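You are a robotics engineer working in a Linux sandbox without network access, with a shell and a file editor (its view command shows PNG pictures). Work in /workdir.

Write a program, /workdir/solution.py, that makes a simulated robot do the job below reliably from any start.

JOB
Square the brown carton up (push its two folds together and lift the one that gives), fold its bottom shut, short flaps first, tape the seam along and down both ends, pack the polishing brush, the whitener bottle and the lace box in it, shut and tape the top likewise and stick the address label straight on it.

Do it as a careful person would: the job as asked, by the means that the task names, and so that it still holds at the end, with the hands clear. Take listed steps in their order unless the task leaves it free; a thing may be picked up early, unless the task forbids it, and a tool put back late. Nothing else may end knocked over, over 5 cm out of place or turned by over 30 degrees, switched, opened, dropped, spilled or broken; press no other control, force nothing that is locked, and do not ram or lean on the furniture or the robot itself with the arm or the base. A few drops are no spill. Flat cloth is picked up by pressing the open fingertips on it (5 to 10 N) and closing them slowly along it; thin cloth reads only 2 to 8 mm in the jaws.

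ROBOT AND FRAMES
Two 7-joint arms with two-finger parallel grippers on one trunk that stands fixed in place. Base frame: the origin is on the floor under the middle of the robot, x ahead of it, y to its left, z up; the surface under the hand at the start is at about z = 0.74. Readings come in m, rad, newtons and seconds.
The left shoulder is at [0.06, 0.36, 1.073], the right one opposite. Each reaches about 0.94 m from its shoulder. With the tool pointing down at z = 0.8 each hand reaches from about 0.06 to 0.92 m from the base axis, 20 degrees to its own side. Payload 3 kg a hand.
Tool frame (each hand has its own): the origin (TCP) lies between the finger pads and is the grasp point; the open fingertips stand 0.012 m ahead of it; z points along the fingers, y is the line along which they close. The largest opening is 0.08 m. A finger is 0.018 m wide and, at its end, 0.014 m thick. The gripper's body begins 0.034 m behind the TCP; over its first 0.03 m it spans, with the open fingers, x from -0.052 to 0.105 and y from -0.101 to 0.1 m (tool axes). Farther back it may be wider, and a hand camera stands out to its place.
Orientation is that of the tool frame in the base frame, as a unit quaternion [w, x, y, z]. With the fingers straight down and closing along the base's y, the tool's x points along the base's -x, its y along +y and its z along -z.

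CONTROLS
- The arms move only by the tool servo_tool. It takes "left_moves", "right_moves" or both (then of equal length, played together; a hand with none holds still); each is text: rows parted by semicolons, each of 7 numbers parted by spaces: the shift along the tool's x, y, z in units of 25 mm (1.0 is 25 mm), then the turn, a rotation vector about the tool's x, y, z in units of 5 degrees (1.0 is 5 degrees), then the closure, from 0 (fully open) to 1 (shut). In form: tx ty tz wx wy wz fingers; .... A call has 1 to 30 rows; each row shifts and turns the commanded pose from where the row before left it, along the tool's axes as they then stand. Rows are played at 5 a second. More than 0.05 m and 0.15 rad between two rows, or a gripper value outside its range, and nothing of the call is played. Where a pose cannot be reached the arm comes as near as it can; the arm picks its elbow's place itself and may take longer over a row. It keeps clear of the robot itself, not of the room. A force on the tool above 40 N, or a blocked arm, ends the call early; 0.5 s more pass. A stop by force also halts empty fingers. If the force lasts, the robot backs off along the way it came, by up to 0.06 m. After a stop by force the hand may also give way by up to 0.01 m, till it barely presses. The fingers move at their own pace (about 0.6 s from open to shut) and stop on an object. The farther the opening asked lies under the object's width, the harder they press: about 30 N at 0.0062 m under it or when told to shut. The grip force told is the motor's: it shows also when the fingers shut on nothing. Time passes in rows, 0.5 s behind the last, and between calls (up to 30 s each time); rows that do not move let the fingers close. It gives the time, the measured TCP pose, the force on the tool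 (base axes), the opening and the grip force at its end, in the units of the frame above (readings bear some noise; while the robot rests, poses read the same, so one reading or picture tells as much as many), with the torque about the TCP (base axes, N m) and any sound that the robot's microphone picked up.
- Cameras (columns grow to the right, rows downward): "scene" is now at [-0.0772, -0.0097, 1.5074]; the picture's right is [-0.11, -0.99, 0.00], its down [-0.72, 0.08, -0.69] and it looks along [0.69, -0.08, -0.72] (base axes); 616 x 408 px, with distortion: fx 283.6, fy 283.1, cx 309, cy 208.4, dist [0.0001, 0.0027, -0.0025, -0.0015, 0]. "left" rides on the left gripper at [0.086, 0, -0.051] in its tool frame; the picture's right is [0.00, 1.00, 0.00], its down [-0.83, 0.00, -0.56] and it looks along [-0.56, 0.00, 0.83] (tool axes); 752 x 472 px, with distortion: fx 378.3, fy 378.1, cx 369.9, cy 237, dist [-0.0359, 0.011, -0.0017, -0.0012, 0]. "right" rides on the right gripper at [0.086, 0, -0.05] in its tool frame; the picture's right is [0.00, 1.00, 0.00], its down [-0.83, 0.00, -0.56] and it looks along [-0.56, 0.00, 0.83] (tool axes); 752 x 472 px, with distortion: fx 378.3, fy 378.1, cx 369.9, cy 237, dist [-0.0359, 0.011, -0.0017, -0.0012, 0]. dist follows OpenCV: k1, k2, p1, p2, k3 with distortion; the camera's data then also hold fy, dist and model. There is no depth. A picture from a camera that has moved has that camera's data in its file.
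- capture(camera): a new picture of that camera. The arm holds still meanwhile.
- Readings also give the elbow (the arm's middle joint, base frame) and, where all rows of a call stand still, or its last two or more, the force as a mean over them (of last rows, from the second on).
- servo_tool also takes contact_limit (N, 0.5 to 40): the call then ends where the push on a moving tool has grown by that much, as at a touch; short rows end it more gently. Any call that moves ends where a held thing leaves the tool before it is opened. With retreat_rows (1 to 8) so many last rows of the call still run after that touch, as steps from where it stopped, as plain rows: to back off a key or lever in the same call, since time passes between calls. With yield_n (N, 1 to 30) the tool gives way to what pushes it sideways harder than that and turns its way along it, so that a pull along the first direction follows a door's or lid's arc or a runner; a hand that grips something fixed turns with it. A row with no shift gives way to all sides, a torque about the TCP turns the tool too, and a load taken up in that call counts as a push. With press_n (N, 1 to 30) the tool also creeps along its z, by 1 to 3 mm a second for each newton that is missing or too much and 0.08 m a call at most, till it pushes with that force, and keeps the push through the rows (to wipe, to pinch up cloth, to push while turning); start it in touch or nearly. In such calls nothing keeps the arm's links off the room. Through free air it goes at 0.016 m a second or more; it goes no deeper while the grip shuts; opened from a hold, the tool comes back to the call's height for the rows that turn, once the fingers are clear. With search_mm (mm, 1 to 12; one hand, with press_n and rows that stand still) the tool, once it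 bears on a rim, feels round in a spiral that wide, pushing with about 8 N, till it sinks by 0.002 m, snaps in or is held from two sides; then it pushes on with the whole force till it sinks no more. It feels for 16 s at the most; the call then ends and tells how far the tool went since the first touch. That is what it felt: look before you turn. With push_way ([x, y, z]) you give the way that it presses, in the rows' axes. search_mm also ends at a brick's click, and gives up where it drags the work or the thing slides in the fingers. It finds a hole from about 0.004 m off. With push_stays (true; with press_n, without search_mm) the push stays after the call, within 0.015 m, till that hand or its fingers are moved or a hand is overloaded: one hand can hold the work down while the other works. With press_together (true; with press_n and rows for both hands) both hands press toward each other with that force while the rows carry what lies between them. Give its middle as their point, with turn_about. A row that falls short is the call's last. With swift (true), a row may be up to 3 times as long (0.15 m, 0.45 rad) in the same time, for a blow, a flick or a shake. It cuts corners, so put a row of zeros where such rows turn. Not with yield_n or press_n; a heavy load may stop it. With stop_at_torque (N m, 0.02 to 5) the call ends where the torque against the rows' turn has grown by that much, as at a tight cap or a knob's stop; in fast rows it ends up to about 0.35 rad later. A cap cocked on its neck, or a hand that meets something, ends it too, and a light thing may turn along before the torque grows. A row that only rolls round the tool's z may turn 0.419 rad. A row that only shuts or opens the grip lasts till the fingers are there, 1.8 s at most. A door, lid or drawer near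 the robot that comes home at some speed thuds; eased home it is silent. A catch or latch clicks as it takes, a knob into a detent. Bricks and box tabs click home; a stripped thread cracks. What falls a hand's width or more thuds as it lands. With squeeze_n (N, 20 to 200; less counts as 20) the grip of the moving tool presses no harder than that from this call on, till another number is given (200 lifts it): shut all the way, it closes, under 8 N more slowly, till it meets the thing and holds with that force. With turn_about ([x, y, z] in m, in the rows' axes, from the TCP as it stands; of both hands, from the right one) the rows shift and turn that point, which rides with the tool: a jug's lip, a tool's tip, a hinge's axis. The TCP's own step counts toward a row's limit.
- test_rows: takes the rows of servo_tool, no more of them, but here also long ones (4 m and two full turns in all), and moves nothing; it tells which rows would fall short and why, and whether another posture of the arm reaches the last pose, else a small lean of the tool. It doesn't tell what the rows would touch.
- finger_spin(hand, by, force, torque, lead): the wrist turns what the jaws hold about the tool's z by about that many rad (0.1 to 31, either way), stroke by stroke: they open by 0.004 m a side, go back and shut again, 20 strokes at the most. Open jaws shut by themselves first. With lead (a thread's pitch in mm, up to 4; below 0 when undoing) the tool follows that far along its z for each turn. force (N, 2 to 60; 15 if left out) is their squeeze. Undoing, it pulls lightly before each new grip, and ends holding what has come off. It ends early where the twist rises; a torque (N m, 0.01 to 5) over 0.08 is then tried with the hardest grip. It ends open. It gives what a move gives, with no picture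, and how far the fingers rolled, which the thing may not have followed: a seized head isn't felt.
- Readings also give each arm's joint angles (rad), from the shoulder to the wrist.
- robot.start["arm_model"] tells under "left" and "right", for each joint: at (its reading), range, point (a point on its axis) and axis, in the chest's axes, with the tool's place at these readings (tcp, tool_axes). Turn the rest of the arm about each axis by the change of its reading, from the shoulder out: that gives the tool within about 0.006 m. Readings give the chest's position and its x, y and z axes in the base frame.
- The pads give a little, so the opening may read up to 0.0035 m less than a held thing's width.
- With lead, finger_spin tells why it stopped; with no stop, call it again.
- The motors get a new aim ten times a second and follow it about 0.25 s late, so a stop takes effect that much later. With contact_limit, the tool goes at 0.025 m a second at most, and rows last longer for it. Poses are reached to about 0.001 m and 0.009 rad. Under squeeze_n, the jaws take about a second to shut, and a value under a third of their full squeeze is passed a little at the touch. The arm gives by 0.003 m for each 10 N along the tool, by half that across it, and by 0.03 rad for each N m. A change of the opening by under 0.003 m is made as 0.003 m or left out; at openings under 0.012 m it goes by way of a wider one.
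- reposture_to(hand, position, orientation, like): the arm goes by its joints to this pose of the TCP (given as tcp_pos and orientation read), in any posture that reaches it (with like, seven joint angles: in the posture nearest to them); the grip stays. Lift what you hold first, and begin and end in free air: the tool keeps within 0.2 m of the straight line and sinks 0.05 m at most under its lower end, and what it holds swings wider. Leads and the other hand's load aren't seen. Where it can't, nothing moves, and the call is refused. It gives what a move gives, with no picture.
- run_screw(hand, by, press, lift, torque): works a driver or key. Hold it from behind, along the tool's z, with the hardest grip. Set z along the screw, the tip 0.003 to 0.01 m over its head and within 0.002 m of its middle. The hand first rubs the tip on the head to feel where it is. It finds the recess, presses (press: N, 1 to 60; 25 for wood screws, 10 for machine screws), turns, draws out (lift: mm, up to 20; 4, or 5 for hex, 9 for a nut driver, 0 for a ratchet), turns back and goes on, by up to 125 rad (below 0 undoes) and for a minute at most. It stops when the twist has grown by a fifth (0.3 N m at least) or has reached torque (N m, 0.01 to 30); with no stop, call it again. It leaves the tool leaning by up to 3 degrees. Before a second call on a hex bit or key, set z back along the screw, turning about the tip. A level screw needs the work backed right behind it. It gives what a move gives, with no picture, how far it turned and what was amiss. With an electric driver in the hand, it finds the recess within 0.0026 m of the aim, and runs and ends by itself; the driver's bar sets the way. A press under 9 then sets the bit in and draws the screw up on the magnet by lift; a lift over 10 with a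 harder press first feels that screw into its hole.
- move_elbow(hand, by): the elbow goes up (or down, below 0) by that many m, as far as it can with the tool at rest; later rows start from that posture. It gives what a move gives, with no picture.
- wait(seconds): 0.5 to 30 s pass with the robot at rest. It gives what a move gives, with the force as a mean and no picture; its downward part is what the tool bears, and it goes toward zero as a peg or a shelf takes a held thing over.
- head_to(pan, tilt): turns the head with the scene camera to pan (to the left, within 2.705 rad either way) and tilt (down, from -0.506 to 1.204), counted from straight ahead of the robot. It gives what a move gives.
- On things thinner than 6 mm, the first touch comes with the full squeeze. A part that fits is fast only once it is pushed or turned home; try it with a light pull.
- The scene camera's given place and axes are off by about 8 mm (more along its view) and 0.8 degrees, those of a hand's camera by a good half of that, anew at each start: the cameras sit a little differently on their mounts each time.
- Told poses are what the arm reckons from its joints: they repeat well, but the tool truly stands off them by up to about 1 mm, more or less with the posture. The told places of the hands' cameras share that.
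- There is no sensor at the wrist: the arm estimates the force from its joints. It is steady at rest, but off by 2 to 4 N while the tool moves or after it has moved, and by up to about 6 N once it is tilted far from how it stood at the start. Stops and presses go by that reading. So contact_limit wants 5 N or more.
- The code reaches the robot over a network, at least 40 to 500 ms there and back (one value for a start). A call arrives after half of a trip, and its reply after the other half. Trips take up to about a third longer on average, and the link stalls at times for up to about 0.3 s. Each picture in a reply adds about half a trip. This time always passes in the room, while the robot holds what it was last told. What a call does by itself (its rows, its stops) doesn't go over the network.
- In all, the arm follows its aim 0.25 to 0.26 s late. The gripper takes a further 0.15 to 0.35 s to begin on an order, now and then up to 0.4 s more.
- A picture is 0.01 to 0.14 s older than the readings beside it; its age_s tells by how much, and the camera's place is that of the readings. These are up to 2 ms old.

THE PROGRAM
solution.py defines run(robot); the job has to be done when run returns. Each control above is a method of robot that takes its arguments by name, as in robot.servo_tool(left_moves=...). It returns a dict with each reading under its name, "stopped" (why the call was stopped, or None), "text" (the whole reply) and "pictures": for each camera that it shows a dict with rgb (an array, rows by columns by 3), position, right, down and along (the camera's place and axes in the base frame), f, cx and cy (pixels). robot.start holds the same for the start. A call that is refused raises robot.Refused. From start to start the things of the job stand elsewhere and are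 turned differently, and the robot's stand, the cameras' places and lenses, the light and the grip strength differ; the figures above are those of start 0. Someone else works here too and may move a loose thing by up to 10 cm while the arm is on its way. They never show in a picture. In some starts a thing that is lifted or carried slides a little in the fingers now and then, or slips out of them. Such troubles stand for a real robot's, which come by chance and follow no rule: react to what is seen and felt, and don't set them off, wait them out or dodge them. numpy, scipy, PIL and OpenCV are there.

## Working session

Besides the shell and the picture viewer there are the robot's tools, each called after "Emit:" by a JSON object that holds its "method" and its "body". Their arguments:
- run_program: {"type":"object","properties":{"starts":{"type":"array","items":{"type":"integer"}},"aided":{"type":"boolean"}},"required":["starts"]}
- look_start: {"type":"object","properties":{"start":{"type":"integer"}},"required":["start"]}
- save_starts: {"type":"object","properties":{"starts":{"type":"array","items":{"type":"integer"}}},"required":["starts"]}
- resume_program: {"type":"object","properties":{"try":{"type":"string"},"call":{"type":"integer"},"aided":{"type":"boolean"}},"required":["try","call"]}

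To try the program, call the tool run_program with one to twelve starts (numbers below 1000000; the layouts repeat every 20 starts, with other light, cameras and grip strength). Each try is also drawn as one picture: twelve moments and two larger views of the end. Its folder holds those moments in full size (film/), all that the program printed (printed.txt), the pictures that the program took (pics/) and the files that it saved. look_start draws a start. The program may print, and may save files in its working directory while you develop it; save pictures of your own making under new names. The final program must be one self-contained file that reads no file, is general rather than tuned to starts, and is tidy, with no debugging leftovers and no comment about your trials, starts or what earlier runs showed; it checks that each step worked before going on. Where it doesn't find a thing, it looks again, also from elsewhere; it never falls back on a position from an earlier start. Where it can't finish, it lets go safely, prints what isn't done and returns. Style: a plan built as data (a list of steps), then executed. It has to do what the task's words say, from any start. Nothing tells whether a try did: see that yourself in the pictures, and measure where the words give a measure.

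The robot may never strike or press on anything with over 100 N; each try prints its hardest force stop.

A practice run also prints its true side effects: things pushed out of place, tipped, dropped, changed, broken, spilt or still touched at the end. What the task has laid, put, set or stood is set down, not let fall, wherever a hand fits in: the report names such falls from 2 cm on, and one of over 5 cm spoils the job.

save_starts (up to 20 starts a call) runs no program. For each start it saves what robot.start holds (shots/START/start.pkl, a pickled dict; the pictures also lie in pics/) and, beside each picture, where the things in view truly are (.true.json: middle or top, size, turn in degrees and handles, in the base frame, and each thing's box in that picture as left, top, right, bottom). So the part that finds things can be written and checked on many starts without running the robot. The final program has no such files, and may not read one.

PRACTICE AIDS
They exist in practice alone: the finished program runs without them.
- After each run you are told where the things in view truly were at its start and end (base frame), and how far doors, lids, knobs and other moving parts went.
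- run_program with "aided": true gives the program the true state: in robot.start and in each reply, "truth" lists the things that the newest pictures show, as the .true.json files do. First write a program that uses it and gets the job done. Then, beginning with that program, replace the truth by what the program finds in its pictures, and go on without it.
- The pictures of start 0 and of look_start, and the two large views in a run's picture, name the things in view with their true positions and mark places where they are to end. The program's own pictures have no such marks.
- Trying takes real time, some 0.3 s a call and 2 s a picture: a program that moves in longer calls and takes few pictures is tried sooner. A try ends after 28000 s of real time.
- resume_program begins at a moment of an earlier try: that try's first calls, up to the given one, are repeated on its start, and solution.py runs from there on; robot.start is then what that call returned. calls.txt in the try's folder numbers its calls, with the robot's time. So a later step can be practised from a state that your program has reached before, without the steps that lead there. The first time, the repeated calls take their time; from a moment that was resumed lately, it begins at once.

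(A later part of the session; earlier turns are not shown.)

```bash
cd /workdir; cat parts/10_geometry.py parts/20_arm.py parts/30_planner.py parts/40_hands.py
```

```text
import heapq
import itertools
import math
from collections import namedtuple

import cv2
import numpy as np
from scipy.optimize import least_squares
from scipy.spatial.transform import Rotation

HANDS = ("left", "right")
OTHER = {"left": "right", "right": "left"}
TABLE = 0.74
TIP = 0.012
OPEN = 0.08
STIFFNESS = 2500
X, Y, Z = np.eye(3)
CAMERA = np.array([0.086, 0, -0.05])

Pose = namedtuple("Pose", "p R gap")
Block = namedtuple("Block", "centre axes half")


class Trouble(Exception):
    """A step did not work out."""


# ---------------------------------------------------------------- geometry

def vec(*values):
    return np.array(values, float)


def unit(v):
    return np.asarray(v, float) / np.linalg.norm(v)


def sin(degrees):
    return math.sin(math.radians(degrees))


def cos(degrees):
    return math.cos(math.radians(degrees))


def heading(degrees):
    return vec(cos(degrees), sin(degrees), 0)


def bearing(v):
    return math.degrees(math.atan2(v[1], v[0]))


def wrap(degrees, period=360):
    return (degrees + period / 2) % period - period / 2


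def cross(a, b):
    return vec(a[1] * b[2] - a[2] * b[1], a[2] * b[0] - a[0] * b[2], a[0] * b[1] - a[1] * b[0])


def turn(axis, degrees):
    """The matrix of a turn about a unit axis."""
    K = np.array([[0, -axis[2], axis[1]], [axis[2], 0, -axis[0]], [-axis[1], axis[0], 0]])
    return np.eye(3) + sin(degrees) * K + (1 - cos(degrees)) * K @ K


def tool_axes(fingers, camera):
    """The tool's axes with the fingers along one direction and the camera towards another."""
    z = unit(fingers)
    x = unit(camera - z * (camera @ z))
    return np.column_stack([x, cross(z, x), z])


def leaning(towards, degrees):
    """The fingers' direction when the wrist leans from upright towards a level direction."""
    return -Z * cos(degrees) - towards * sin(degrees)


def placed(point, R, own, gap):
    """The pose that brings a point of the tool (own, in its axes) to a point of the room."""
    return Pose(point - R @ own, R, gap)


def shifted(pose, by, gap=None):
    return Pose(pose.p + by, pose.R, pose.gap if gap is None else gap)


def upright_block(xy, yaw, length, width, low, high):
    return Block(vec(xy[0], xy[1], (low + high) / 2), turn(Z, yaw), vec(length, width, high - low) / 2)


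def clearance(centres, radii, blocks):
    """The least distance from balls (... x m x 3) to any of the blocks."""
    least = np.full(centres.shape[:-2], 1.0)
    for block in blocks:
        out = np.abs((centres - block.centre) @ block.axes) - block.half
        inside = np.minimum(np.maximum(np.maximum(out[..., 0], out[..., 1]), out[..., 2]), 0)
        np.maximum(out, 0, out=out)
        least = np.minimum(least, (np.sqrt(np.einsum("...i,...i", out, out)) + inside - radii).min(-1))
    return least


def between(a, ra, b, rb):
    """The least distance between two sets of balls."""
    square = (a * a).sum(-1)[..., :, None] + (b * b).sum(-1)[..., None, :] - 2 * a @ b.swapaxes(-1, -2)
    return (np.sqrt(np.maximum(square, 0)) - ra[:, None] - rb).min((-1, -2))


# ---------------------------------------------------------------- the arms

def _hand_balls():
    fingers = [((0, s * y, z), r) for s in (-1, 1)
               for y, z, r in ((0.007, 0.004, 0.009), (0.011, -0.009, 0.010), (0.017, -0.023, 0.012))]
    body = [((0, y, -0.055), 0.022) for y in np.linspace(-0.08, 0.08, 7)]
    body += [((0, y, -0.08), 0.028) for y in np.linspace(-0.075, 0.075, 5)]
    body += [((-0.037, 0, -0.062), 0.021), ((0.093, 0, -0.06), 0.02), ((0.06, 0, -0.075), 0.012)]
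    body += [((0, y, -0.12), 0.028) for y in (-0.06, 0.06)]
    body += [((0, 0, z), 0.048) for z in (-0.125, -0.165, -0.205, -0.24)]
    centres = np.array([c for c, _ in fingers + body], float)
    spread = np.zeros_like(centres)
    spread[:len(fingers), 1] = np.sign(centres[:len(fingers), 1]) / 2
    return centres, spread, np.array([r for _, r in fingers + body])


HAND_CENTRES, HAND_SPREAD, HAND_RADII = _hand_balls()
FINGER_BALLS = 6
NO_LOAD = (np.zeros((0, 3)), np.zeros(0))
TRUNK = Block(vec(-0.14, 0, 1.0), np.eye(3), vec(0.14, 0.11, 0.6))
FLOOR = upright_block((0.8, 0), 0, 1.2, 3, 0, TABLE)


def hand_balls(p, R, gap, load=NO_LOAD):
    """Balls that cover the hand and what it carries, for arrays of poses."""
    own = np.concatenate([HAND_CENTRES, load[0]])
    spread = np.concatenate([HAND_SPREAD, 0 * load[0]])
    own = own + np.asarray(gap)[..., None, None] * spread
    return p[..., None, :] + own @ R.swapaxes(-1, -2), np.concatenate([HAND_RADII, load[1]])


class Arm:
    """Kinematics and a ball model of one arm, for many postures at once."""

    def __init__(self, model, chest):
        self.at = np.array(model["at"])
        self.low, self.high = np.array(model["range"]).T
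        self.axis = np.array([unit(a) for a in model["axis"]])
        self.point = np.array(model["point"]) + chest
        self.tcp = np.array(model["tcp"]) + chest
        self.tool = Rotation.from_matrix(np.array(model["tool_axes"]).T).as_matrix()
        self.cross = np.array([np.cross(np.eye(3), a) for a in self.axis])
        self.inward = -np.sign(self.point[0, 1])
        column = self.point[0] - np.outer([0.0, 0.1, 0.2, 0.3], Z)
        self.bases = np.vstack([column, column * (1, -1, 1)]), np.tile((0.085, 0.072, 0.072, 0.09), 2)

    def forward(self, q):
        """Joint points, joint axes, TCP and tool axes of postures (n x 7)."""
        d = (q - self.at)[..., None, None]
        turns = np.eye(3) + np.sin(d) * self.cross + (1 - np.cos(d)) * (self.cross @ self.cross)
        R, t = np.broadcast_to(np.eye(3), (len(q), 3, 3)), np.zeros((len(q), 3))
        points, axes = np.empty((2, len(q), 7, 3))
        for i in range(7):
            points[:, i], axes[:, i] = R @ self.point[i] + t, R @ self.axis[i]
            R = R @ turns[:, i]
            t = points[:, i] - R @ self.point[i]
        return points, axes, R @ self.tcp + t, R @ self.tool

    def solve(self, q, p, R, steps, ease=0.0):
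        """Postures near q that reach the poses, and their misses; ease draws them away from the joints' ends."""
        middle, half = (self.low + self.high) / 2, (self.high - self.low) / 2
        for k in range(steps + 1):
            points, axes, tcp, tool = self.forward(q)
            error = np.hstack([p - tcp, 0.3 * Rotation.from_matrix(R @ tool.swapaxes(1, 2)).as_rotvec()])
            if k == steps:
                return q, np.linalg.norm(error, axis=1)
            J = np.concatenate([np.cross(axes, tcp[:, None] - points), 0.3 * axes], 2)
            u = (q - middle) / half
            free = -ease * (k < steps - 3) * (0.1 * u + 3 * u ** 7)
            rest = error - np.einsum("nij,ni->nj", J, free)
            step = (J @ np.linalg.solve(J.swapaxes(1, 2) @ J + 2e-4 * np.eye(6), rest[..., None]))[..., 0] + free
            q = np.clip(q + step / np.maximum(1, np.abs(step).max(1, keepdims=True) / 0.6), self.low, self.high)

    def slack(self, q):
        """How far a posture is from the nearest end of a joint, a stretched elbow counting as one."""
        return np.minimum(np.minimum(q - self.low, self.high - q).min(-1), 0.6 * (q[..., 3] - 0.55))

    def balls(self, q):
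        """Balls that cover upper arm (5), forearm (5) and wrist (2)."""
        P, A, _, _ = self.forward(q.reshape(-1, 7))
        along = A[:, 4] * np.sign(np.sum(A[:, 4] * (P[:, 4] - P[:, 3]), 1))[:, None]
        out = [(P[:, 1] + k * (P[:, 2] - P[:, 1]), 0.064) for k in (0.3, 0.55, 0.8)]
        out += [(P[:, 3] + k * A[:, 3], 0.064) for k in (-0.05, 0.05)]
        out += [(P[:, 4] - k * along, 0.06) for k in (0.3, 0.23)]
        out += [(P[:, 4] - k * along + 0.075 * self.inward * A[:, 5], 0.04) for k in (0.16, 0.1, 0.05)]
        out += [(P[:, 4] + k * self.inward * A[:, 5], 0.055) for k in (0.0, 0.07)]
        centres = np.stack([c for c, _ in out], 1)
        return centres.reshape(q.shape[:-1] + (len(out), 3)), np.array([r for _, r in out])

    def room(self, q, hand, blocks):
        """The arm's clearance from the blocks, from the trunk, from both arms' bases and from its own hand."""
        centres, radii = self.balls(q)
        return np.minimum.reduce([
            clearance(centres, radii, [TRUNK, *blocks]),
            between(centres[..., 5:, :], radii[5:], *self.bases),
            between(*hand, *self.bases),
            between(*hand, centres[..., :9, :], radii[:9]) + 0.01])


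# ---------------------------------------------------------------- choosing postures

Way = namedtuple("Way", "poses side cost note", defaults=(0, 0.0, None))
Choice = namedtuple("Choice", "way postures balls merit")
THOROUGH = 60


def merit(slack, room):
    """1 and more is comfortable, below 0 is impossible."""
    slack, room = (slack - 0.04) / 0.2, room / 0.02
    return np.minimum(np.minimum(slack, room), 1) + 0.1 * np.clip(slack, 0, 3) + 0.05 * np.clip(room, 0, 3)


class Planner:
    """Picks, among several ways to do a step, the one that leaves the arms most room."""

    def __init__(self, start):
        chest = np.array(start["chest position"])
        self.arms = {h: Arm(start["arm_model"][h], chest) for h in HANDS}
        self.random = np.random.default_rng(0)

    def seeds(self, hand, targets, each):
        arm = self.arms[hand]
        n = len(targets) * each
        q = self.random.uniform([0, -0.6, -1.5, 1.2, -2.2, 0.4, arm.low[6] + 0.5],
                                [0, 0.9, 1.5, 2.6, 2.2, 2.2, arm.high[6] - 0.5], (n, 7))
        offset = np.repeat(targets, each, 0) - arm.point[0]
        q[:, 0] = arm.axis[0, 2] * np.arctan2(offset[:, 1], offset[:, 0]) - 0.7 * q[:, 2]
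        return np.clip(q, arm.low, arm.high)

    def rate(self, hand, ways, blocks, bulk=(), load=NO_LOAD, each=12):
        """Follows all ways from several postures, best first. Only fingers and load may touch the bulk."""
        arm = self.arms[hand]
        p = np.array([[pose.p for pose in way.poses] for way in ways])
        R = np.array([[pose.R for pose in way.poses] for way in ways])
        centres, radii = hand_balls(p, R, [[pose.gap for pose in way.poses] for way in ways], load)
        body = slice(FINGER_BALLS, len(HAND_RADII))
        hand_room = np.minimum(2 * clearance(centres, radii, [TRUNK, *blocks]),
                               3 * clearance(centres[..., body, :], radii[body], [FLOOR, *bulk]) + 0.012).min(1)
        index = np.flatnonzero(hand_room > 0)
        if not len(index):
            return []
        middle = p.shape[1] // 2
        q = self.seeds(hand, p[index, middle], each)
        index = np.repeat(index, each)
        q, miss = arm.solve(q, p[index, middle], R[index, middle], 14, ease=0.15)
        track = q[:, None]
        for k in (*range(middle - 1, -1, -1), *range(middle + 1, p.shape[1]), None):
            good = (miss < 0.003) & (arm.slack(q) > 0.04)
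            index, track = index[good], track[good]
            if not len(index):
                return []
            if k is not None:
                neighbour = track[:, 0 if k < middle else -1]
                q, miss = arm.solve(neighbour, p[index, k], R[index, k], 3)
                miss += np.abs(q - neighbour).max(1) > 1.0
                track = np.concatenate([q[:, None], track] if k < middle else [track, q[:, None]], 1)
        room = arm.room(track, (centres[index], radii), [FLOOR, *blocks, *bulk]).min(1)
        worth = merit(arm.slack(track).min(1), np.minimum(room, hand_room[index]))
        worth -= np.array([way.cost for way in ways])[index] * (worth > 0) * np.minimum(worth, 1)
        worth *= 1 - 0.04 * np.abs(track[:, 0, :3]).sum(1)
        links, link_radii = arm.balls(track)
        return [Choice(ways[index[i]], track[i],
                       (np.concatenate([links[i], centres[index[i]]], 1), np.concatenate([link_radii, radii])),
                       worth[i]) for i in np.argsort(-worth) if worth[i] > 0]

    @staticmethod
    def pair(lefts, rights, keep=14):
        """The best two choices, one for each hand, that belong together and keep clear of each other."""
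        best, best_merit = None, 0
        for side in {choice.way.side for choice in lefts}:
            L, R = (varied([c for c in choices if c.way.side == side], keep) for choices in (lefts, rights))
            if not L or not R:
                continue
            right_balls = np.array([c.balls[0] for c in R])
            for left in L:
                if left.merit <= best_merit:
                    break
                room = between(*left.balls, right_balls, R[0].balls[1]).min(1)
                own = np.array([c.merit for c in R])
                worth = np.minimum(np.minimum(own, left.merit), room / 0.02) + 0.01 * (own + left.merit) * (room > 0)
                if worth.max() > best_merit:
                    best, best_merit = {"left": left, "right": R[worth.argmax()]}, worth.max()
        return best_merit, best


def beside(choices, centres, radii):
    """The merit and the best of the choices, given another arm that may be at any of some places (n x m x 3)."""
    best = (0, None)
    for choice in choices:
        if choice.merit <= best[0]:
            break
        room = between(choice.balls[0][:, None], choice.balls[1], centres, radii).min()
        best = max(best, (min(choice.merit, room / 0.02), choice), key=lambda rated: rated[0])
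    return best


def varied(choices, keep):
    """The best few choices, leaving out those that repeat a way in nearly the same posture."""
    kept = []
    for choice in choices:
        if all(c.way is not choice.way or np.abs(c.postures[0] - choice.postures[0]).max() > 0.45 for c in kept):
            kept.append(choice)
            if len(kept) == keep:
                break
    return kept


# ---------------------------------------------------------------- moving

class Hands:
    """Drives both arms and keeps track of what they were told."""

    def __init__(self, robot):
        self.robot = robot
        self.planner = Planner(robot.start)
        self.now = robot.start
        self.aim = {h: self.pose(h) for h in HANDS}
        self.load = {h: NO_LOAD for h in HANDS}

    def pose(self, hand):
        w, x, y, z = self.now[hand + "_orientation"]
        return Pose(np.array(self.now[hand + "_tcp_pos"]), Rotation.from_quat([x, y, z, w]).as_matrix(),
                    self.now[hand + "_finger_gap"])

    def posture(self, hand):
        return np.array(self.now[hand + "_joint angles"])

    def force(self, hand):
        return np.array(self.now[hand + "_contact_force"])

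    def gap(self, hand):
        return self.now[hand + "_finger_gap"]

    def wait(self, seconds):
        self.now = self.robot.wait(seconds=seconds)

    def follow(self, tracks, step=0.04, swing=0.13, hold=0, **options):
        """Takes the hands through their poses together. Tells whether a touch ended it early."""
        rows = {h: [self.aim[h]] for h in tracks}
        for goals in zip(*tracks.values()):
            legs = {h: (rows[h][-1], goal, Rotation.from_matrix(rows[h][-1].R.T @ goal.R).as_rotvec())
                    for h, goal in zip(tracks, goals)}
            count = max(math.ceil(max(np.linalg.norm(b.p - a.p) / step, np.linalg.norm(w) / swing, 0.5) - 1e-6)
                        for a, b, w in legs.values())
            for h, (a, b, w) in legs.items():
                rows[h] += [Pose(a.p + (b.p - a.p) * k, a.R @ Rotation.from_rotvec(w * k).as_matrix(), b.gap)
                            for k in np.arange(1, count + 1) / count]
        for h in rows:
            rows[h] += [rows[h][-1]] * hold
        for first in range(0, len(next(iter(rows.values()))) - 1, 30):
            part = {h: rows[h][first:first + 31] for h in rows}
            self.now = self.robot.servo_tool(**{h + "_moves": self.text(part[h]) for h in part}, **options)
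            short = "out of reach" in self.now["text"]
            for h in part:
                free = short or self.now["stopped"] or "press_n" in options
                self.aim[h] = self.pose(h)._replace(gap=part[h][-1].gap) if free else part[h][-1]
            if short:
                raise Trouble(next(line for line in self.now["text"].split("\n") if "out of reach" in line))
            if self.now["stopped"]:
                if "contact_limit" in options and "changed by" in self.now["stopped"]:
                    return True
                raise Trouble(self.now["stopped"])
        return False

    @staticmethod
    def text(poses):
        rows = []
        for a, b in zip(poses, poses[1:]):
            spin = Rotation.from_matrix(a.R.T @ b.R).as_rotvec(degrees=True) / 5
            closure = min(1.0, max(0.0, 1 - b.gap / OPEN))
            rows.append(" ".join(f"{v:.5f}" for v in (*(a.R.T @ (b.p - a.p) / 0.025), *spin, closure)))
        return ";".join(rows)

    def play(self, tracks, first, last=None, **options):
        return self.follow({h: poses[first:last] for h, poses in tracks.items()}, **options)

    def move(self, hand, *poses, **options):
        return self.follow({hand: poses}, **options)

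    def shift(self, hand, by, gap=None, **options):
        return self.move(hand, shifted(self.aim[hand], by, gap), **options)

    def grip(self, gaps, hold=3, **options):
        self.follow({h: [self.aim[h]._replace(gap=gap)] for h, gap in gaps.items()}, hold=hold, **options)

    def feel_down(self, hand, pose, above, below):
        """Lowers the hand until it bears on something near a pose. Gives the height of the first touch over that pose."""
        self.move(hand, shifted(pose, above * Z), step=0.01, hold=1)
        free = self.force(hand)[2]
        while self.force(hand)[2] < free + 6:
            if self.aim[hand].p[2] < pose.p[2] - below:
                raise Trouble(f"the {hand} hand felt nothing")
            self.shift(hand, -0.003 * Z, hold=1)
        return self.aim[hand].p[2] + (self.force(hand)[2] - free) / STIFFNESS - pose.p[2]

    def balls(self, hand, q):
        """Balls that cover an arm, its hand and its load in postures q (n x 7)."""
        arm = self.planner.arms[hand]
        _, _, p, R = arm.forward(q)
        own = hand_balls(p, R, np.full(len(q), max(self.gap(hand), self.aim[hand].gap)), self.load[hand])
        links = arm.balls(q)
        return own, (np.concatenate([links[0], own[0]], 1), np.concatenate([links[1], own[1]]))

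    def all_balls(self):
        sets = [self.planner.arms["left"].bases]
        for h in HANDS:
            centres, radii = self.balls(h, self.posture(h)[None])[1]
            sets.append((centres[0], radii))
        return [np.concatenate(column) for column in zip(*sets)]

    def room(self, hand, q, other, blocks):
        own, whole = self.balls(hand, q)
        return np.minimum.reduce([clearance(*own, [TRUNK, *blocks]), self.planner.arms[hand].room(q, own, blocks),
                                  between(*whole, *self.balls(OTHER[hand], other[None])[1]) - 0.01])

    def route(self, hand, begin, end, other, blocks):
        """Postures to pass through so that the arm gets from begin to end clear of everything, or None."""
        arm, random = self.planner.arms[hand], self.planner.random
        if np.abs(end - begin).max() < 0.02:
            return [end]
        needed = min(0.03, self.room(hand, np.array([begin, end]), other, blocks).min() - 0.004)
        if needed < -0.025:
            return None
        k = np.linspace(0, 1, 14)[:, None]

        def free(a, b):
            line = a[..., None, :] + (b - a)[..., None, :] * k
            return self.room(hand, line.reshape(-1, 7), other, blocks).reshape(-1, len(k)).min(1) > needed

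        if free(begin, end)[0]:
            return [end]
        for spread in (0.3, 0.6, 0.9):
            vias = begin + (end - begin) * random.uniform(0.1, 0.9, (120, 1)) + random.normal(0, spread, (120, 7))
            vias = vias[arm.slack(vias) > 0.15]
            vias = vias[np.argsort(np.linalg.norm(vias - begin, axis=1) + np.linalg.norm(vias - end, axis=1))]
            vias = vias[self.room(hand, vias, other, blocks) > 0.04]
            vias = vias[free(begin, vias)] if len(vias) else vias
            vias = vias[free(vias, end)] if len(vias) else vias
            if len(vias):
                return [vias[0], end]
        return None

    def swing(self, hand, route, last=None):
        """Goes through the postures by the joints, in legs short enough to stay on the checked line."""
        for end in route:
            begin = self.posture(hand)
            legs = math.ceil(np.abs((end - begin) * vec(1, 1, 1, 1, 0.7, 0.7, 0.4)).max() / 0.9 - 0.01 * (not last))
            for k in range(1, legs + 1):
                q = begin + (end - begin) * k / legs
                _, _, p, R = self.planner.arms[hand].forward(q[None])
                p, R = (last.p, last.R) if last and end is route[-1] and k == legs else (p[0], R[0])
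                x, y, z, w = Rotation.from_matrix(R).as_quat()
                try:
                    self.now = self.robot.reposture_to(hand=hand, position=p.tolist(), orientation=[w, x, y, z],
                                                       like=q.tolist())
                except self.robot.Refused as refusal:
                    raise Trouble(f"the {hand} arm found no way: {refusal}") from None
                if self.now["stopped"]:
                    self.aim[hand] = self.pose(hand)._replace(gap=self.aim[hand].gap)
                    raise Trouble(self.now["stopped"])
                self.aim[hand] = Pose(p, R, self.aim[hand].gap)

    def parking(self, hand):
        """A posture high up on the arm's own side."""
        arm = self.planner.arms[hand]
        p, R = vec(0.42, -arm.inward * 0.40, 1.2), tool_axes(-Z, -X)
        return arm.solve(vec(0, -0.2, 0, 2.0, 0, 1.2, 0)[None], p, R, 12)[0][0]

    def parked_balls(self, hand):
        return self.balls(hand, self.parking(hand)[None])[1]

    def take_up(self, choices, blocks, busy=None):
        """Brings the arms to the first postures of their choices; one without a choice parks, unless it is busy."""
        goals = [(h, choices[h].postures[0], choices[h].way.poses[0]) if h in choices else (h, self.parking(h), None)
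                 for h in sorted(HANDS, key=lambda h: h in choices) if h != busy]
        blocks = [FLOOR, *blocks]
        parks = [(h, self.parking(h), None) for h in HANDS if h != busy]
        for before in ([], parks[:1], parks[1:], parks, parks[::-1]):
            for order in (goals, goals[::-1])[:len(goals)]:
                q, routes = {h: self.posture(h) for h in HANDS}, []
                for hand, end, last in before + order:
                    routes.append((hand, self.route(hand, q[hand], end, q[OTHER[hand]], blocks), last))
                    if routes[-1][1] is None:
                        break
                    q[hand] = end
                else:
                    for hand, route, last in routes:
                        self.swing(hand, route, last)
                    return
        raise Trouble("the arms found no free way")

    def park(self, blocks, busy=None):
        self.take_up({}, blocks, busy)
```

```bash
cd /workdir; cat parts/44_views.py parts/46_carton.py
```

```text
# ---------------------------------------------------------------- pictures

class View:
    """An undistorted picture with its camera's place, the colours relative to the table's, and what the arms hide."""

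    def __init__(self, picture, mount, balls):
        self.mount = mount
        self.told_place = np.array(picture["position"])
        self.told_axes = np.column_stack([picture[axis] for axis in ("right", "down", "along")])
        self.focus = vec(picture["f"], picture.get("fy", picture["f"]))
        self.centre = vec(picture["cx"], picture["cy"])
        K = np.array([[self.focus[0], 0, self.centre[0]], [0, self.focus[1], self.centre[1]], [0, 0, 1]])
        rgb = cv2.undistort(np.asarray(picture["rgb"], np.float32), K, np.array(picture.get("dist", np.zeros(5))))
        self.size = np.array(rgb.shape[1::-1])
        red, green, blue = np.moveaxis(np.log(cv2.GaussianBlur(rgb, (0, 0), 0.8) + 8), 2, 0)
        colour = np.dstack([green, red - green, blue - green])
        self.rays = self.ray(np.dstack(np.meshgrid(*(np.arange(n) for n in self.size))))
        self.arm_depth = self.depth_of(*balls)
        wood = (np.abs(colour - vec(4.9, 0.1, -0.35)) < vec(1.1, 0.22, 0.26)).all(2) & (self.arm_depth > 2)
        self.colour = (colour - (np.median(colour[wood], 0) if wood.any() else 0)).astype(np.float32)
        self.redness = redness = self.colour[..., 1] - 0.5 * self.colour[..., 2]
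        self.tone = np.dstack([2 * np.exp(self.colour[..., 0] / 2), 2.5 * redness])
        self.card = np.interp(cv2.GaussianBlur(redness, (0, 0), 1.2), (-0.08, 0, 0.04, 0.1, 0.16), (-1, 0, 1, 1, -1))

    def camera(self):
        """The camera's place and axes, set right by what is known of its mount."""
        return (self.told_place + self.told_axes @ self.mount[:3],
                self.told_axes @ cv2.Rodrigues(self.mount[3:].copy())[0])

    def ray(self, pixels):
        flat = (pixels - self.centre) / self.focus
        rays = np.concatenate([flat, np.ones_like(flat[..., :1])], -1) @ self.camera()[1].T
        return rays / np.linalg.norm(rays, axis=-1, keepdims=True)

    def project(self, points):
        place, axes = self.camera()
        own = (points - place) @ axes
        return own[..., :2] / np.maximum(own[..., 2:], 0.01) * self.focus + self.centre

    def on_level(self, rays, z):
        place = self.camera()[0]
        return place + rays * (z - place[2]) / np.minimum(rays[..., 2:], -1e-3)

    def depth_of(self, centres, radii):
        """For each pixel, how far away the nearest of the balls is."""
        offsets = centres - self.camera()[0]
        far = np.linalg.norm(offsets, axis=1)
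        apart = far > radii + 0.035
        offsets, far, radii = offsets[apart], far[apart], radii[apart] + 0.004 + 0.012 * far[apart]
        hit = self.rays[2::4, 2::4] @ offsets.T > np.sqrt(far ** 2 - radii ** 2)
        return cv2.resize(np.where(hit, far - radii, 9).min(2, initial=9), self.size, interpolation=cv2.INTER_NEAREST)

    def sample(self, image, pixels):
        flat = pixels.reshape(len(pixels), -1, 2).astype(np.float32)
        values = cv2.remap(image.astype(np.float32, copy=False), flat, None, cv2.INTER_LINEAR)
        return values.reshape(pixels.shape[:-1] + image.shape[2:])

    def shows(self, points):
        """Whether points lie in the picture and in front of the arms."""
        depth = self.sample(cv2.erode(self.arm_depth, np.ones((3, 3))), self.project(points))
        return depth > np.linalg.norm(points - self.camera()[0], axis=-1)


# ---------------------------------------------------------------- the loose things

Kind = namedtuple("Kind", "parts colour yaws")
Sighting = namedtuple("Sighting", "pose view outline match seen")


def prism(x, y, length, width, low, high, rounding=0.0):
    """The corners of an upright block or cylinder that stands on the table, in its thing's axes."""
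    corners = [vec(x + np.sign(cos(a)) * (length / 2 - rounding), y + np.sign(sin(a)) * (width / 2 - rounding), 0)
               + rounding * heading(a) for a in (np.arange(7.5, 360, 15) if rounding else range(45, 360, 90))]
    return np.array([corner + (TABLE + z) * Z for corner in corners for z in (low, high)])


def white(light, red, blue):
    return (light > np.maximum(-0.35, cv2.dilate(light, np.ones((7, 7))) - 0.5)) & (blue > 0.11) & (abs(red + 0.11) < 0.14)


BRUSH, BOTTLE, BOX, LABEL = "polishing brush", "whitener bottle", "lace box", "address label"
GUN, LEAFLET = "tape gun", "leaflet"
GOODS = (BOX, BRUSH, BOTTLE)
KINDS = {
    BOX: Kind([prism(0, 0, 0.085, 0.048, 0.001, 0.03)],
              lambda light, red, blue: (red > 0.17) & (red - blue > 0.38), (-60, 0, 60)),
    BRUSH: Kind([prism(0, 0, 0.118, 0.041, 0.021, 0.035, 0.011)],
                lambda light, red, blue: (red + 0.5 * blue > 0.085) & (red < 0.4) & (blue > -0.13) & (red > 0.02),
                (-60, 0, 60)),
    BOTTLE: Kind([prism(0, 0, 0.028, 0.028, 0.0555, 0.071, 0.014)], lambda light, red, blue: red < -0.3, (0,)),
    GUN: Kind([prism(0.036, 0.0095, 0.074, 0.074, 0.0535, 0.0545, 0.037),
               prism(-0.087, -0.017, 0.129, 0.02, 0.016, 0.044, 0.004)],
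              lambda light, red, blue: (red > 0.36) & (blue > -0.12), range(0, 360, 60)),
    LABEL: Kind([prism(0, 0, 0.114, 0.076, 0.0745, 0.075)], white, (-30, 0, 30)),
    LEAFLET: Kind([np.array([(x, y, z) for y in (-0.21, 0.21) for x, z in ((0, TABLE), (0.1, 1.03))])], white, (0,)),
}


def posed(points, pose):
    """Points of a thing that stands at (x, y, yaw)."""
    return points @ turn(Z, pose[2]).T + vec(pose[0], pose[1], 0)


def hulls(view, kind, pose):
    flat = [view.project(posed(part, pose)) for part in kind.parts]
    return [points[cv2.convexHull(points.astype(np.float32), returnPoints=False)[:, 0]] for points in flat]


def misfit(view, kind, pose, outline):
    """How many pixels the outline lies outside of the thing, less an even spread that blur accounts for."""
    distances = []
    for hull in hulls(view, kind, pose):
        sides = np.roll(hull, -1, 0) - hull
        normals = sides[:, ::-1] * (1, -1) / (np.linalg.norm(sides, axis=1, keepdims=True) + 1e-9)
        distances.append((outline @ normals.T - (hull * normals).sum(1)).max(1))
    distances = np.min(distances, 0)
    return distances - np.clip(np.average(distances, weights=1 / (1 + (distances / 2) ** 4)), -1.5, 1.5)


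def shape_of(view, outlines):
    mask = np.zeros(view.arm_depth.shape, np.uint8)
    for outline in outlines:
        cv2.fillConvexPoly(mask, np.clip(outline, -5000, 5000).round().astype(np.int32), 1)
    return mask > 0


def sightings(view, kind, free):
    """Every patch of the kind's colour in the free part of a picture, with the pose that fits it, the best first."""
    inner = cv2.erode(free.astype(np.uint8), np.ones((5, 5)), borderValue=0)
    mask = cv2.morphologyEx((kind.colour(*np.moveaxis(view.colour, 2, 0)) & free).astype(np.uint8),
                            cv2.MORPH_CLOSE, np.ones((3, 3)))
    mask = cv2.morphologyEx(mask, cv2.MORPH_OPEN, np.ones((3, 3)))
    corners = np.concatenate(kind.parts)
    middle, reach = corners.mean(0), np.linalg.norm(np.ptp(corners, axis=0)[:2])
    patches = [c[:, 0] for c in cv2.findContours(mask, cv2.RETR_EXTERNAL, cv2.CHAIN_APPROX_NONE)[0] if len(c) > 14]
    places = np.array([view.on_level(view.ray(patch.mean(0)), middle[2]) for patch in patches])
    found = []
    for patch, place in zip(patches, places):
        group = [patch] if len(kind.parts) == 1 else [
            p for p, other in zip(patches, places) if np.linalg.norm(other - place) < 0.7 * reach]
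        outline = np.concatenate(group)
        spread = view.on_level(view.ray(outline), middle[2])
        outline = outline[inner[outline[:, 1], outline[:, 0]] > 0].astype(float)
        if len(outline) < 12 or not 0.4 < np.linalg.norm(np.ptp(spread, axis=0)) / reach < 2.6:
            continue
        outline = outline[::1 + len(outline) // 90]
        fits = [least_squares(lambda pose: misfit(view, kind, pose, outline),
                              [*(spread.mean(0) - turn(Z, yaw) @ middle)[:2], yaw], x_scale=(0.01, 0.01, 10),
                              loss="soft_l1", max_nfev=12) for yaw in kind.yaws]
        pose = least_squares(lambda pose: misfit(view, kind, pose, outline), min(fits, key=lambda f: f.cost).x,
                             x_scale=(0.01, 0.01, 10), loss="cauchy", max_nfev=20).x
        pose[2] = wrap(pose[2])
        shapes = hulls(view, kind, pose)
        model, filled = shape_of(view, shapes) & free, cv2.fillPoly(np.zeros_like(mask), group, 1) > 0
        found.append(Sighting(pose, view, outline, (model & filled).sum() / (model | filled).sum(),
                              model.sum() / (1 + sum(cv2.contourArea(shape.astype(np.float32)) for shape in shapes))))
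    return sorted(found, key=lambda s: -s.match * min(1, s.seen + 0.2))


def table_top(view):
    """The table, from where its wood begins ahead of the robot and ends to the right."""
    xs, ys = np.arange(0.1, 1.3, 0.004), np.arange(0.3, -1.4, -0.01)
    grid = np.stack(np.broadcast_arrays(xs[:, None], ys, TABLE), -1)
    light, red, blue = np.moveaxis(view.sample(view.colour, view.project(grid)), 2, 0)
    shown = view.shows(grid)
    wood = (light > -0.45) & (np.abs(red) < 0.12) & (np.abs(blue) < 0.1) & shown
    ahead = ys > -0.45
    rows = np.flatnonzero(wood[:, ahead].sum(1) > 0.5 * np.maximum(shown[:, ahead].sum(1), 20))
    if not len(rows):
        raise Trouble("the table is not to be seen")
    front = xs[rows[0]]
    deep = (xs > front + 0.25) & (xs < front + 0.6)
    right = ys[np.flatnonzero(wood[deep].sum(0) > 0.3 * np.maximum(shown[deep].sum(0), 10))[-1]]
    return upright_block((front + 0.34, right + 1.0), 0, 0.68, 2.0, TABLE - 0.04, TABLE)


def calibrate(seen, mounts):
    """Adjusts the cameras' mounts so that all sightings of each thing agree. Gives the things' poses."""
    names = list(seen)
    spread = np.concatenate([np.repeat((0.006, 0.01) if camera == "scene" else (0.003, 0.005), 3) for camera in mounts])

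    def residuals(numbers):
        for mount, values in zip(mounts.values(), numbers[:18].reshape(3, 6)):
            mount[:] = values
        misses = [misfit(s.view, KINDS[name], pose, s.outline) for name, pose in zip(names, numbers[18:].reshape(-1, 3))
                  for s in seen[name]]
        return np.concatenate([numbers[:18] / spread]
                              + [np.sign(m) * np.sqrt(np.log1p(m ** 2) * 20 / len(m)) for m in misses])

    numbers = np.concatenate([np.zeros(18)] + [np.median([s.pose for s in seen[name]], 0) for name in names])
    scale = np.concatenate([spread, np.tile((0.005, 0.005, 3), len(names))])
    numbers = least_squares(residuals, numbers, x_scale=scale, max_nfev=40, ftol=1e-4).x
    residuals(numbers)
    return dict(zip(names, numbers[18:].reshape(-1, 3)))

# ---------------------------------------------------------------- the carton

LENGTH, WIDTH, HEIGHT = 0.24, 0.17, 0.101
CARD, FLAP, TAPE = 0.0035, 0.085, 0.048
LYING, BOTTOM_UP, UPRIGHT = "lying", "bottom up", "upright"
SHUT = (90, 90, 90, 90)
RIM = {BOTTOM_UP: 0.9255, UPRIGHT: 0.844}


def face_shares(firsts, seconds):
    """Weights that turn a panel's four corners into a grid of points on it."""
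    return np.array([((1 - a) * (1 - b), a * (1 - b), a * b, (1 - a) * b) for a in firsts for b in seconds])


class Carton(namedtuple("Carton", "stance x y yaw shear flaps", defaults=(90, (0, 0, 0, 0)))):
    """The carton's middle, the heading of its length, the angle between its walls and those of its upper flaps.

    Walls and flaps are counted from the front one, which lies on the side away from `across`.
    """

    @property
    def along(self):
        return heading(self.yaw)

    @property
    def across(self):
        return heading(self.yaw + 90)

    @property
    def middle(self):
        return vec(self.x, self.y, 0)

    @property
    def shut(self):
        return min(self.flaps[::2]) > 78

    def at(self, along, across, up):
        """A point measured from the middle of the standing carton's rim."""
        return self.middle + along * self.along + across * self.across + (RIM[self.stance] + up) * Z

    def frame(self):
        """The middle of the tube and its axes, the last of which runs through it."""
        if self.stance == LYING:
            return (self.middle + (TABLE + CARD + WIDTH * sin(self.shear) / 2) * Z,
                    np.column_stack([self.along, Z, -self.across]))
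        return self.at(0, 0, -HEIGHT / 2), np.column_stack([self.along, self.across, Z])

    def panels(self):
        """The bare outer faces of the walls, the upper flaps and, while they are open, the lower flaps."""
        long, short = LENGTH * X, WIDTH * heading(self.shear)
        corners = np.array([0 * X, long, long + short, short]) - (long + short) / 2
        walls, upper, lower = [], [], []
        bare = (FLAP - TAPE / 2, 0.002) if self.shut else (FLAP, FLAP)
        for k, angle in enumerate(self.flaps):
            a, b = corners[k], corners[(k + 1) % 4]
            run = unit(b - a)
            out, half = cross(run, Z), (HEIGHT / 2 - CARD * (k % 2)) * Z
            walls.append(np.array([a - half, b - half, b + half, a + half]) + CARD * out)
            for flaps, way, fold, reach in ((upper, 1, angle, bare[k % 2]), (lower, -1, 0, FLAP)):
                hinge = np.array([a + 0.002 * run, b - 0.002 * run]) + way * half
                hinge += CARD * (out * cos(fold) + way * Z * sin(fold))
                flaps.append(np.vstack([hinge, hinge[::-1] + reach * (way * Z * cos(fold) - out * sin(fold))]))
        middle, axes = self.frame()
        return np.array(walls + upper + lower * (self.stance != UPRIGHT)) @ axes.T + middle

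    def block(self):
        middle, axes = self.frame()
        own = ((self.panels() - middle) @ axes).reshape(-1, 3)
        return Block(middle + axes @ (own.min(0) + own.max(0)) / 2, axes, np.ptp(own, axis=0) / 2)

    def body(self):
        """The block of the standing carton without its upper flaps and its rim."""
        block = self._replace(flaps=SHUT).block()
        return block._replace(centre=block.centre - 0.012 * Z)

    def overhang(self, edge):
        return edge - self.panels()[..., 0].min()

    def points(self):
        return (face_shares(np.linspace(0, 1, 9), (0, 0.5, 1)) @ self.panels()).reshape(-1, 3)

    def room(self, blocks):
        """How far the carton keeps from the blocks."""
        return clearance(self.points(), 0.0, blocks)

    def numbers(self):
        return vec(self.x, self.y, self.yaw, self.shear, *self.flaps)

    def with_numbers(self, numbers):
        return Carton(self.stance, *numbers[:4], tuple(numbers[4:]))


def edge_pieces(view, carton):
    """The visible pieces of the carton's edges, as a function that gives five points of each for any such carton."""
    panels = carton.panels()
    picks = []
    for p, flat in enumerate(view.project(panels)):
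        for k in range(4):
            hinge = k % 2 == 0 if p < 4 else k == 0
            if not hinge or (4 <= p < 8 and carton.flaps[p - 4] > 40) or (p < 4 and k == 0 and carton.stance == UPRIGHT):
                count = round(np.linalg.norm(flat[k] - flat[(k + 1) % 4]) / 16)
                picks += [(p, k, (n + np.linspace(0.1, 0.9, 5)) / count) for n in range(count)]
    p, k, share = (np.array(column) for column in zip(*picks))

    def points(panels):
        return panels[p, k][:, None] + share[..., None] * (panels[p, (k + 1) % 4] - panels[p, k])[:, None]

    marks, eye = points(panels), view.camera()[0]
    visible = view.shows(marks).all(1)
    sight = (eye - marks) / np.linalg.norm(eye - marks, axis=2, keepdims=True)
    for a, b, _, d in panels:
        inverse = np.linalg.inv(np.column_stack([b - a, d - a, unit(cross(b - a, d - a))]))
        own, way = (marks - a) @ inverse.T, sight @ inverse.T
        far = -own[..., 2] / (way[..., 2] + 1e-9)
        hit = own[..., :2] + far[..., None] * way[..., :2]
        visible &= ((far > 0.002) & (np.abs(hit - 0.5) < 0.495).all(2)).sum(1) < 2
    p, k, share = p[visible], k[visible], share[visible]
    return (lambda other: points(other.panels())), p


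def normals_of(pixels):
    run = pixels[..., -1, :] - pixels[..., 0, :]
    return run[..., ::-1] * (1, -1) / (np.linalg.norm(run, axis=-1, keepdims=True) + 1e-9)


def edge_strength(view, pixels, normals):
    """From 0 to 1, how much of an edge the picture shows along each piece."""
    step = view.sample(view.tone, pixels + normals[..., None, :]) - view.sample(view.tone, pixels - normals[..., None, :])
    mean = np.linalg.norm(step.mean(-2), axis=-1)
    return mean / (mean + 0.08)


def carton_scores(view, carton, shifts):
    """How well the picture's edges and colours bear out the carton, for each of some shifts."""
    marks = edge_pieces(view, carton)[0](carton)[:, ::2]
    faces = (face_shares((0.08, 0.5, 0.92), (0.15, 0.85)) @ carton.panels()).reshape(-1, 3)
    faces = faces[view.shows(faces)]
    if min(len(marks), len(faces)) < 8:
        return np.zeros(len(shifts))
    pixels = view.project(marks + shifts[:, None, None])
    return (np.minimum(edge_strength(view, pixels, normals_of(pixels)) / 0.62, 1).mean(1)
            + 0.6 * view.sample(view.card, view.project(faces + shifts[:, None])).mean(1)) / 1.6


def search_carton(view, guesses, reach):
    """The few best of the guesses, each shifted by up to a reach to where it fits the picture best."""
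    steps = np.arange(-reach, reach + 0.001, 0.005)
    shifts = np.array([(x, y, 0) for x in steps for y in steps])
    rated = []
    for guess in guesses:
        scores = carton_scores(view, guess, shifts)
        x, y, _ = shifts[scores.argmax()]
        rated.append((scores.max(), guess._replace(x=guess.x + x, y=guess.y + y)))
    return [guess for _, guess in sorted(rated, key=lambda pair: -pair[0])[:4]]


def refine_carton(view, carton):
    """Draws the carton's edges onto the picture's. Gives the carton and how well it then fits."""
    prior = carton.numbers()
    spread = vec(0.02, 0.02, 5, 0.3 if carton.shear < 4 else 5, *[0.3 if carton.stance == LYING else 4] * 4)
    for reach in (4, 2.5, 2):
        points, _ = edge_pieces(view, carton)
        pixels = view.project(points(carton))
        normals = normals_of(pixels)
        offsets = np.arange(-reach, reach + 0.1, 0.25)
        profile = edge_strength(view, pixels + offsets[:, None, None, None] * normals[:, None], normals)
        best = (profile / (1 - profile) * np.exp(-0.5 * (offsets[:, None] / reach) ** 2)).argmax(0)
        weight = profile[best, np.arange(len(best))] * (best > 0) * (best < len(offsets) - 1)
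        found = (pixels[:, 2] * normals).sum(1) + offsets[best]

        def residuals(numbers):
            miss = (view.project(points(carton.with_numbers(numbers))[:, 2]) * normals).sum(1) - found
            return np.concatenate([2 * weight * np.sign(miss) * np.sqrt(np.log1p(miss ** 2)), (numbers - prior) / spread])

        carton = carton.with_numbers(least_squares(residuals, carton.numbers(), x_scale=spread, max_nfev=8).x)
    return carton, carton_scores(view, carton, np.zeros((1, 3)))[0]
```

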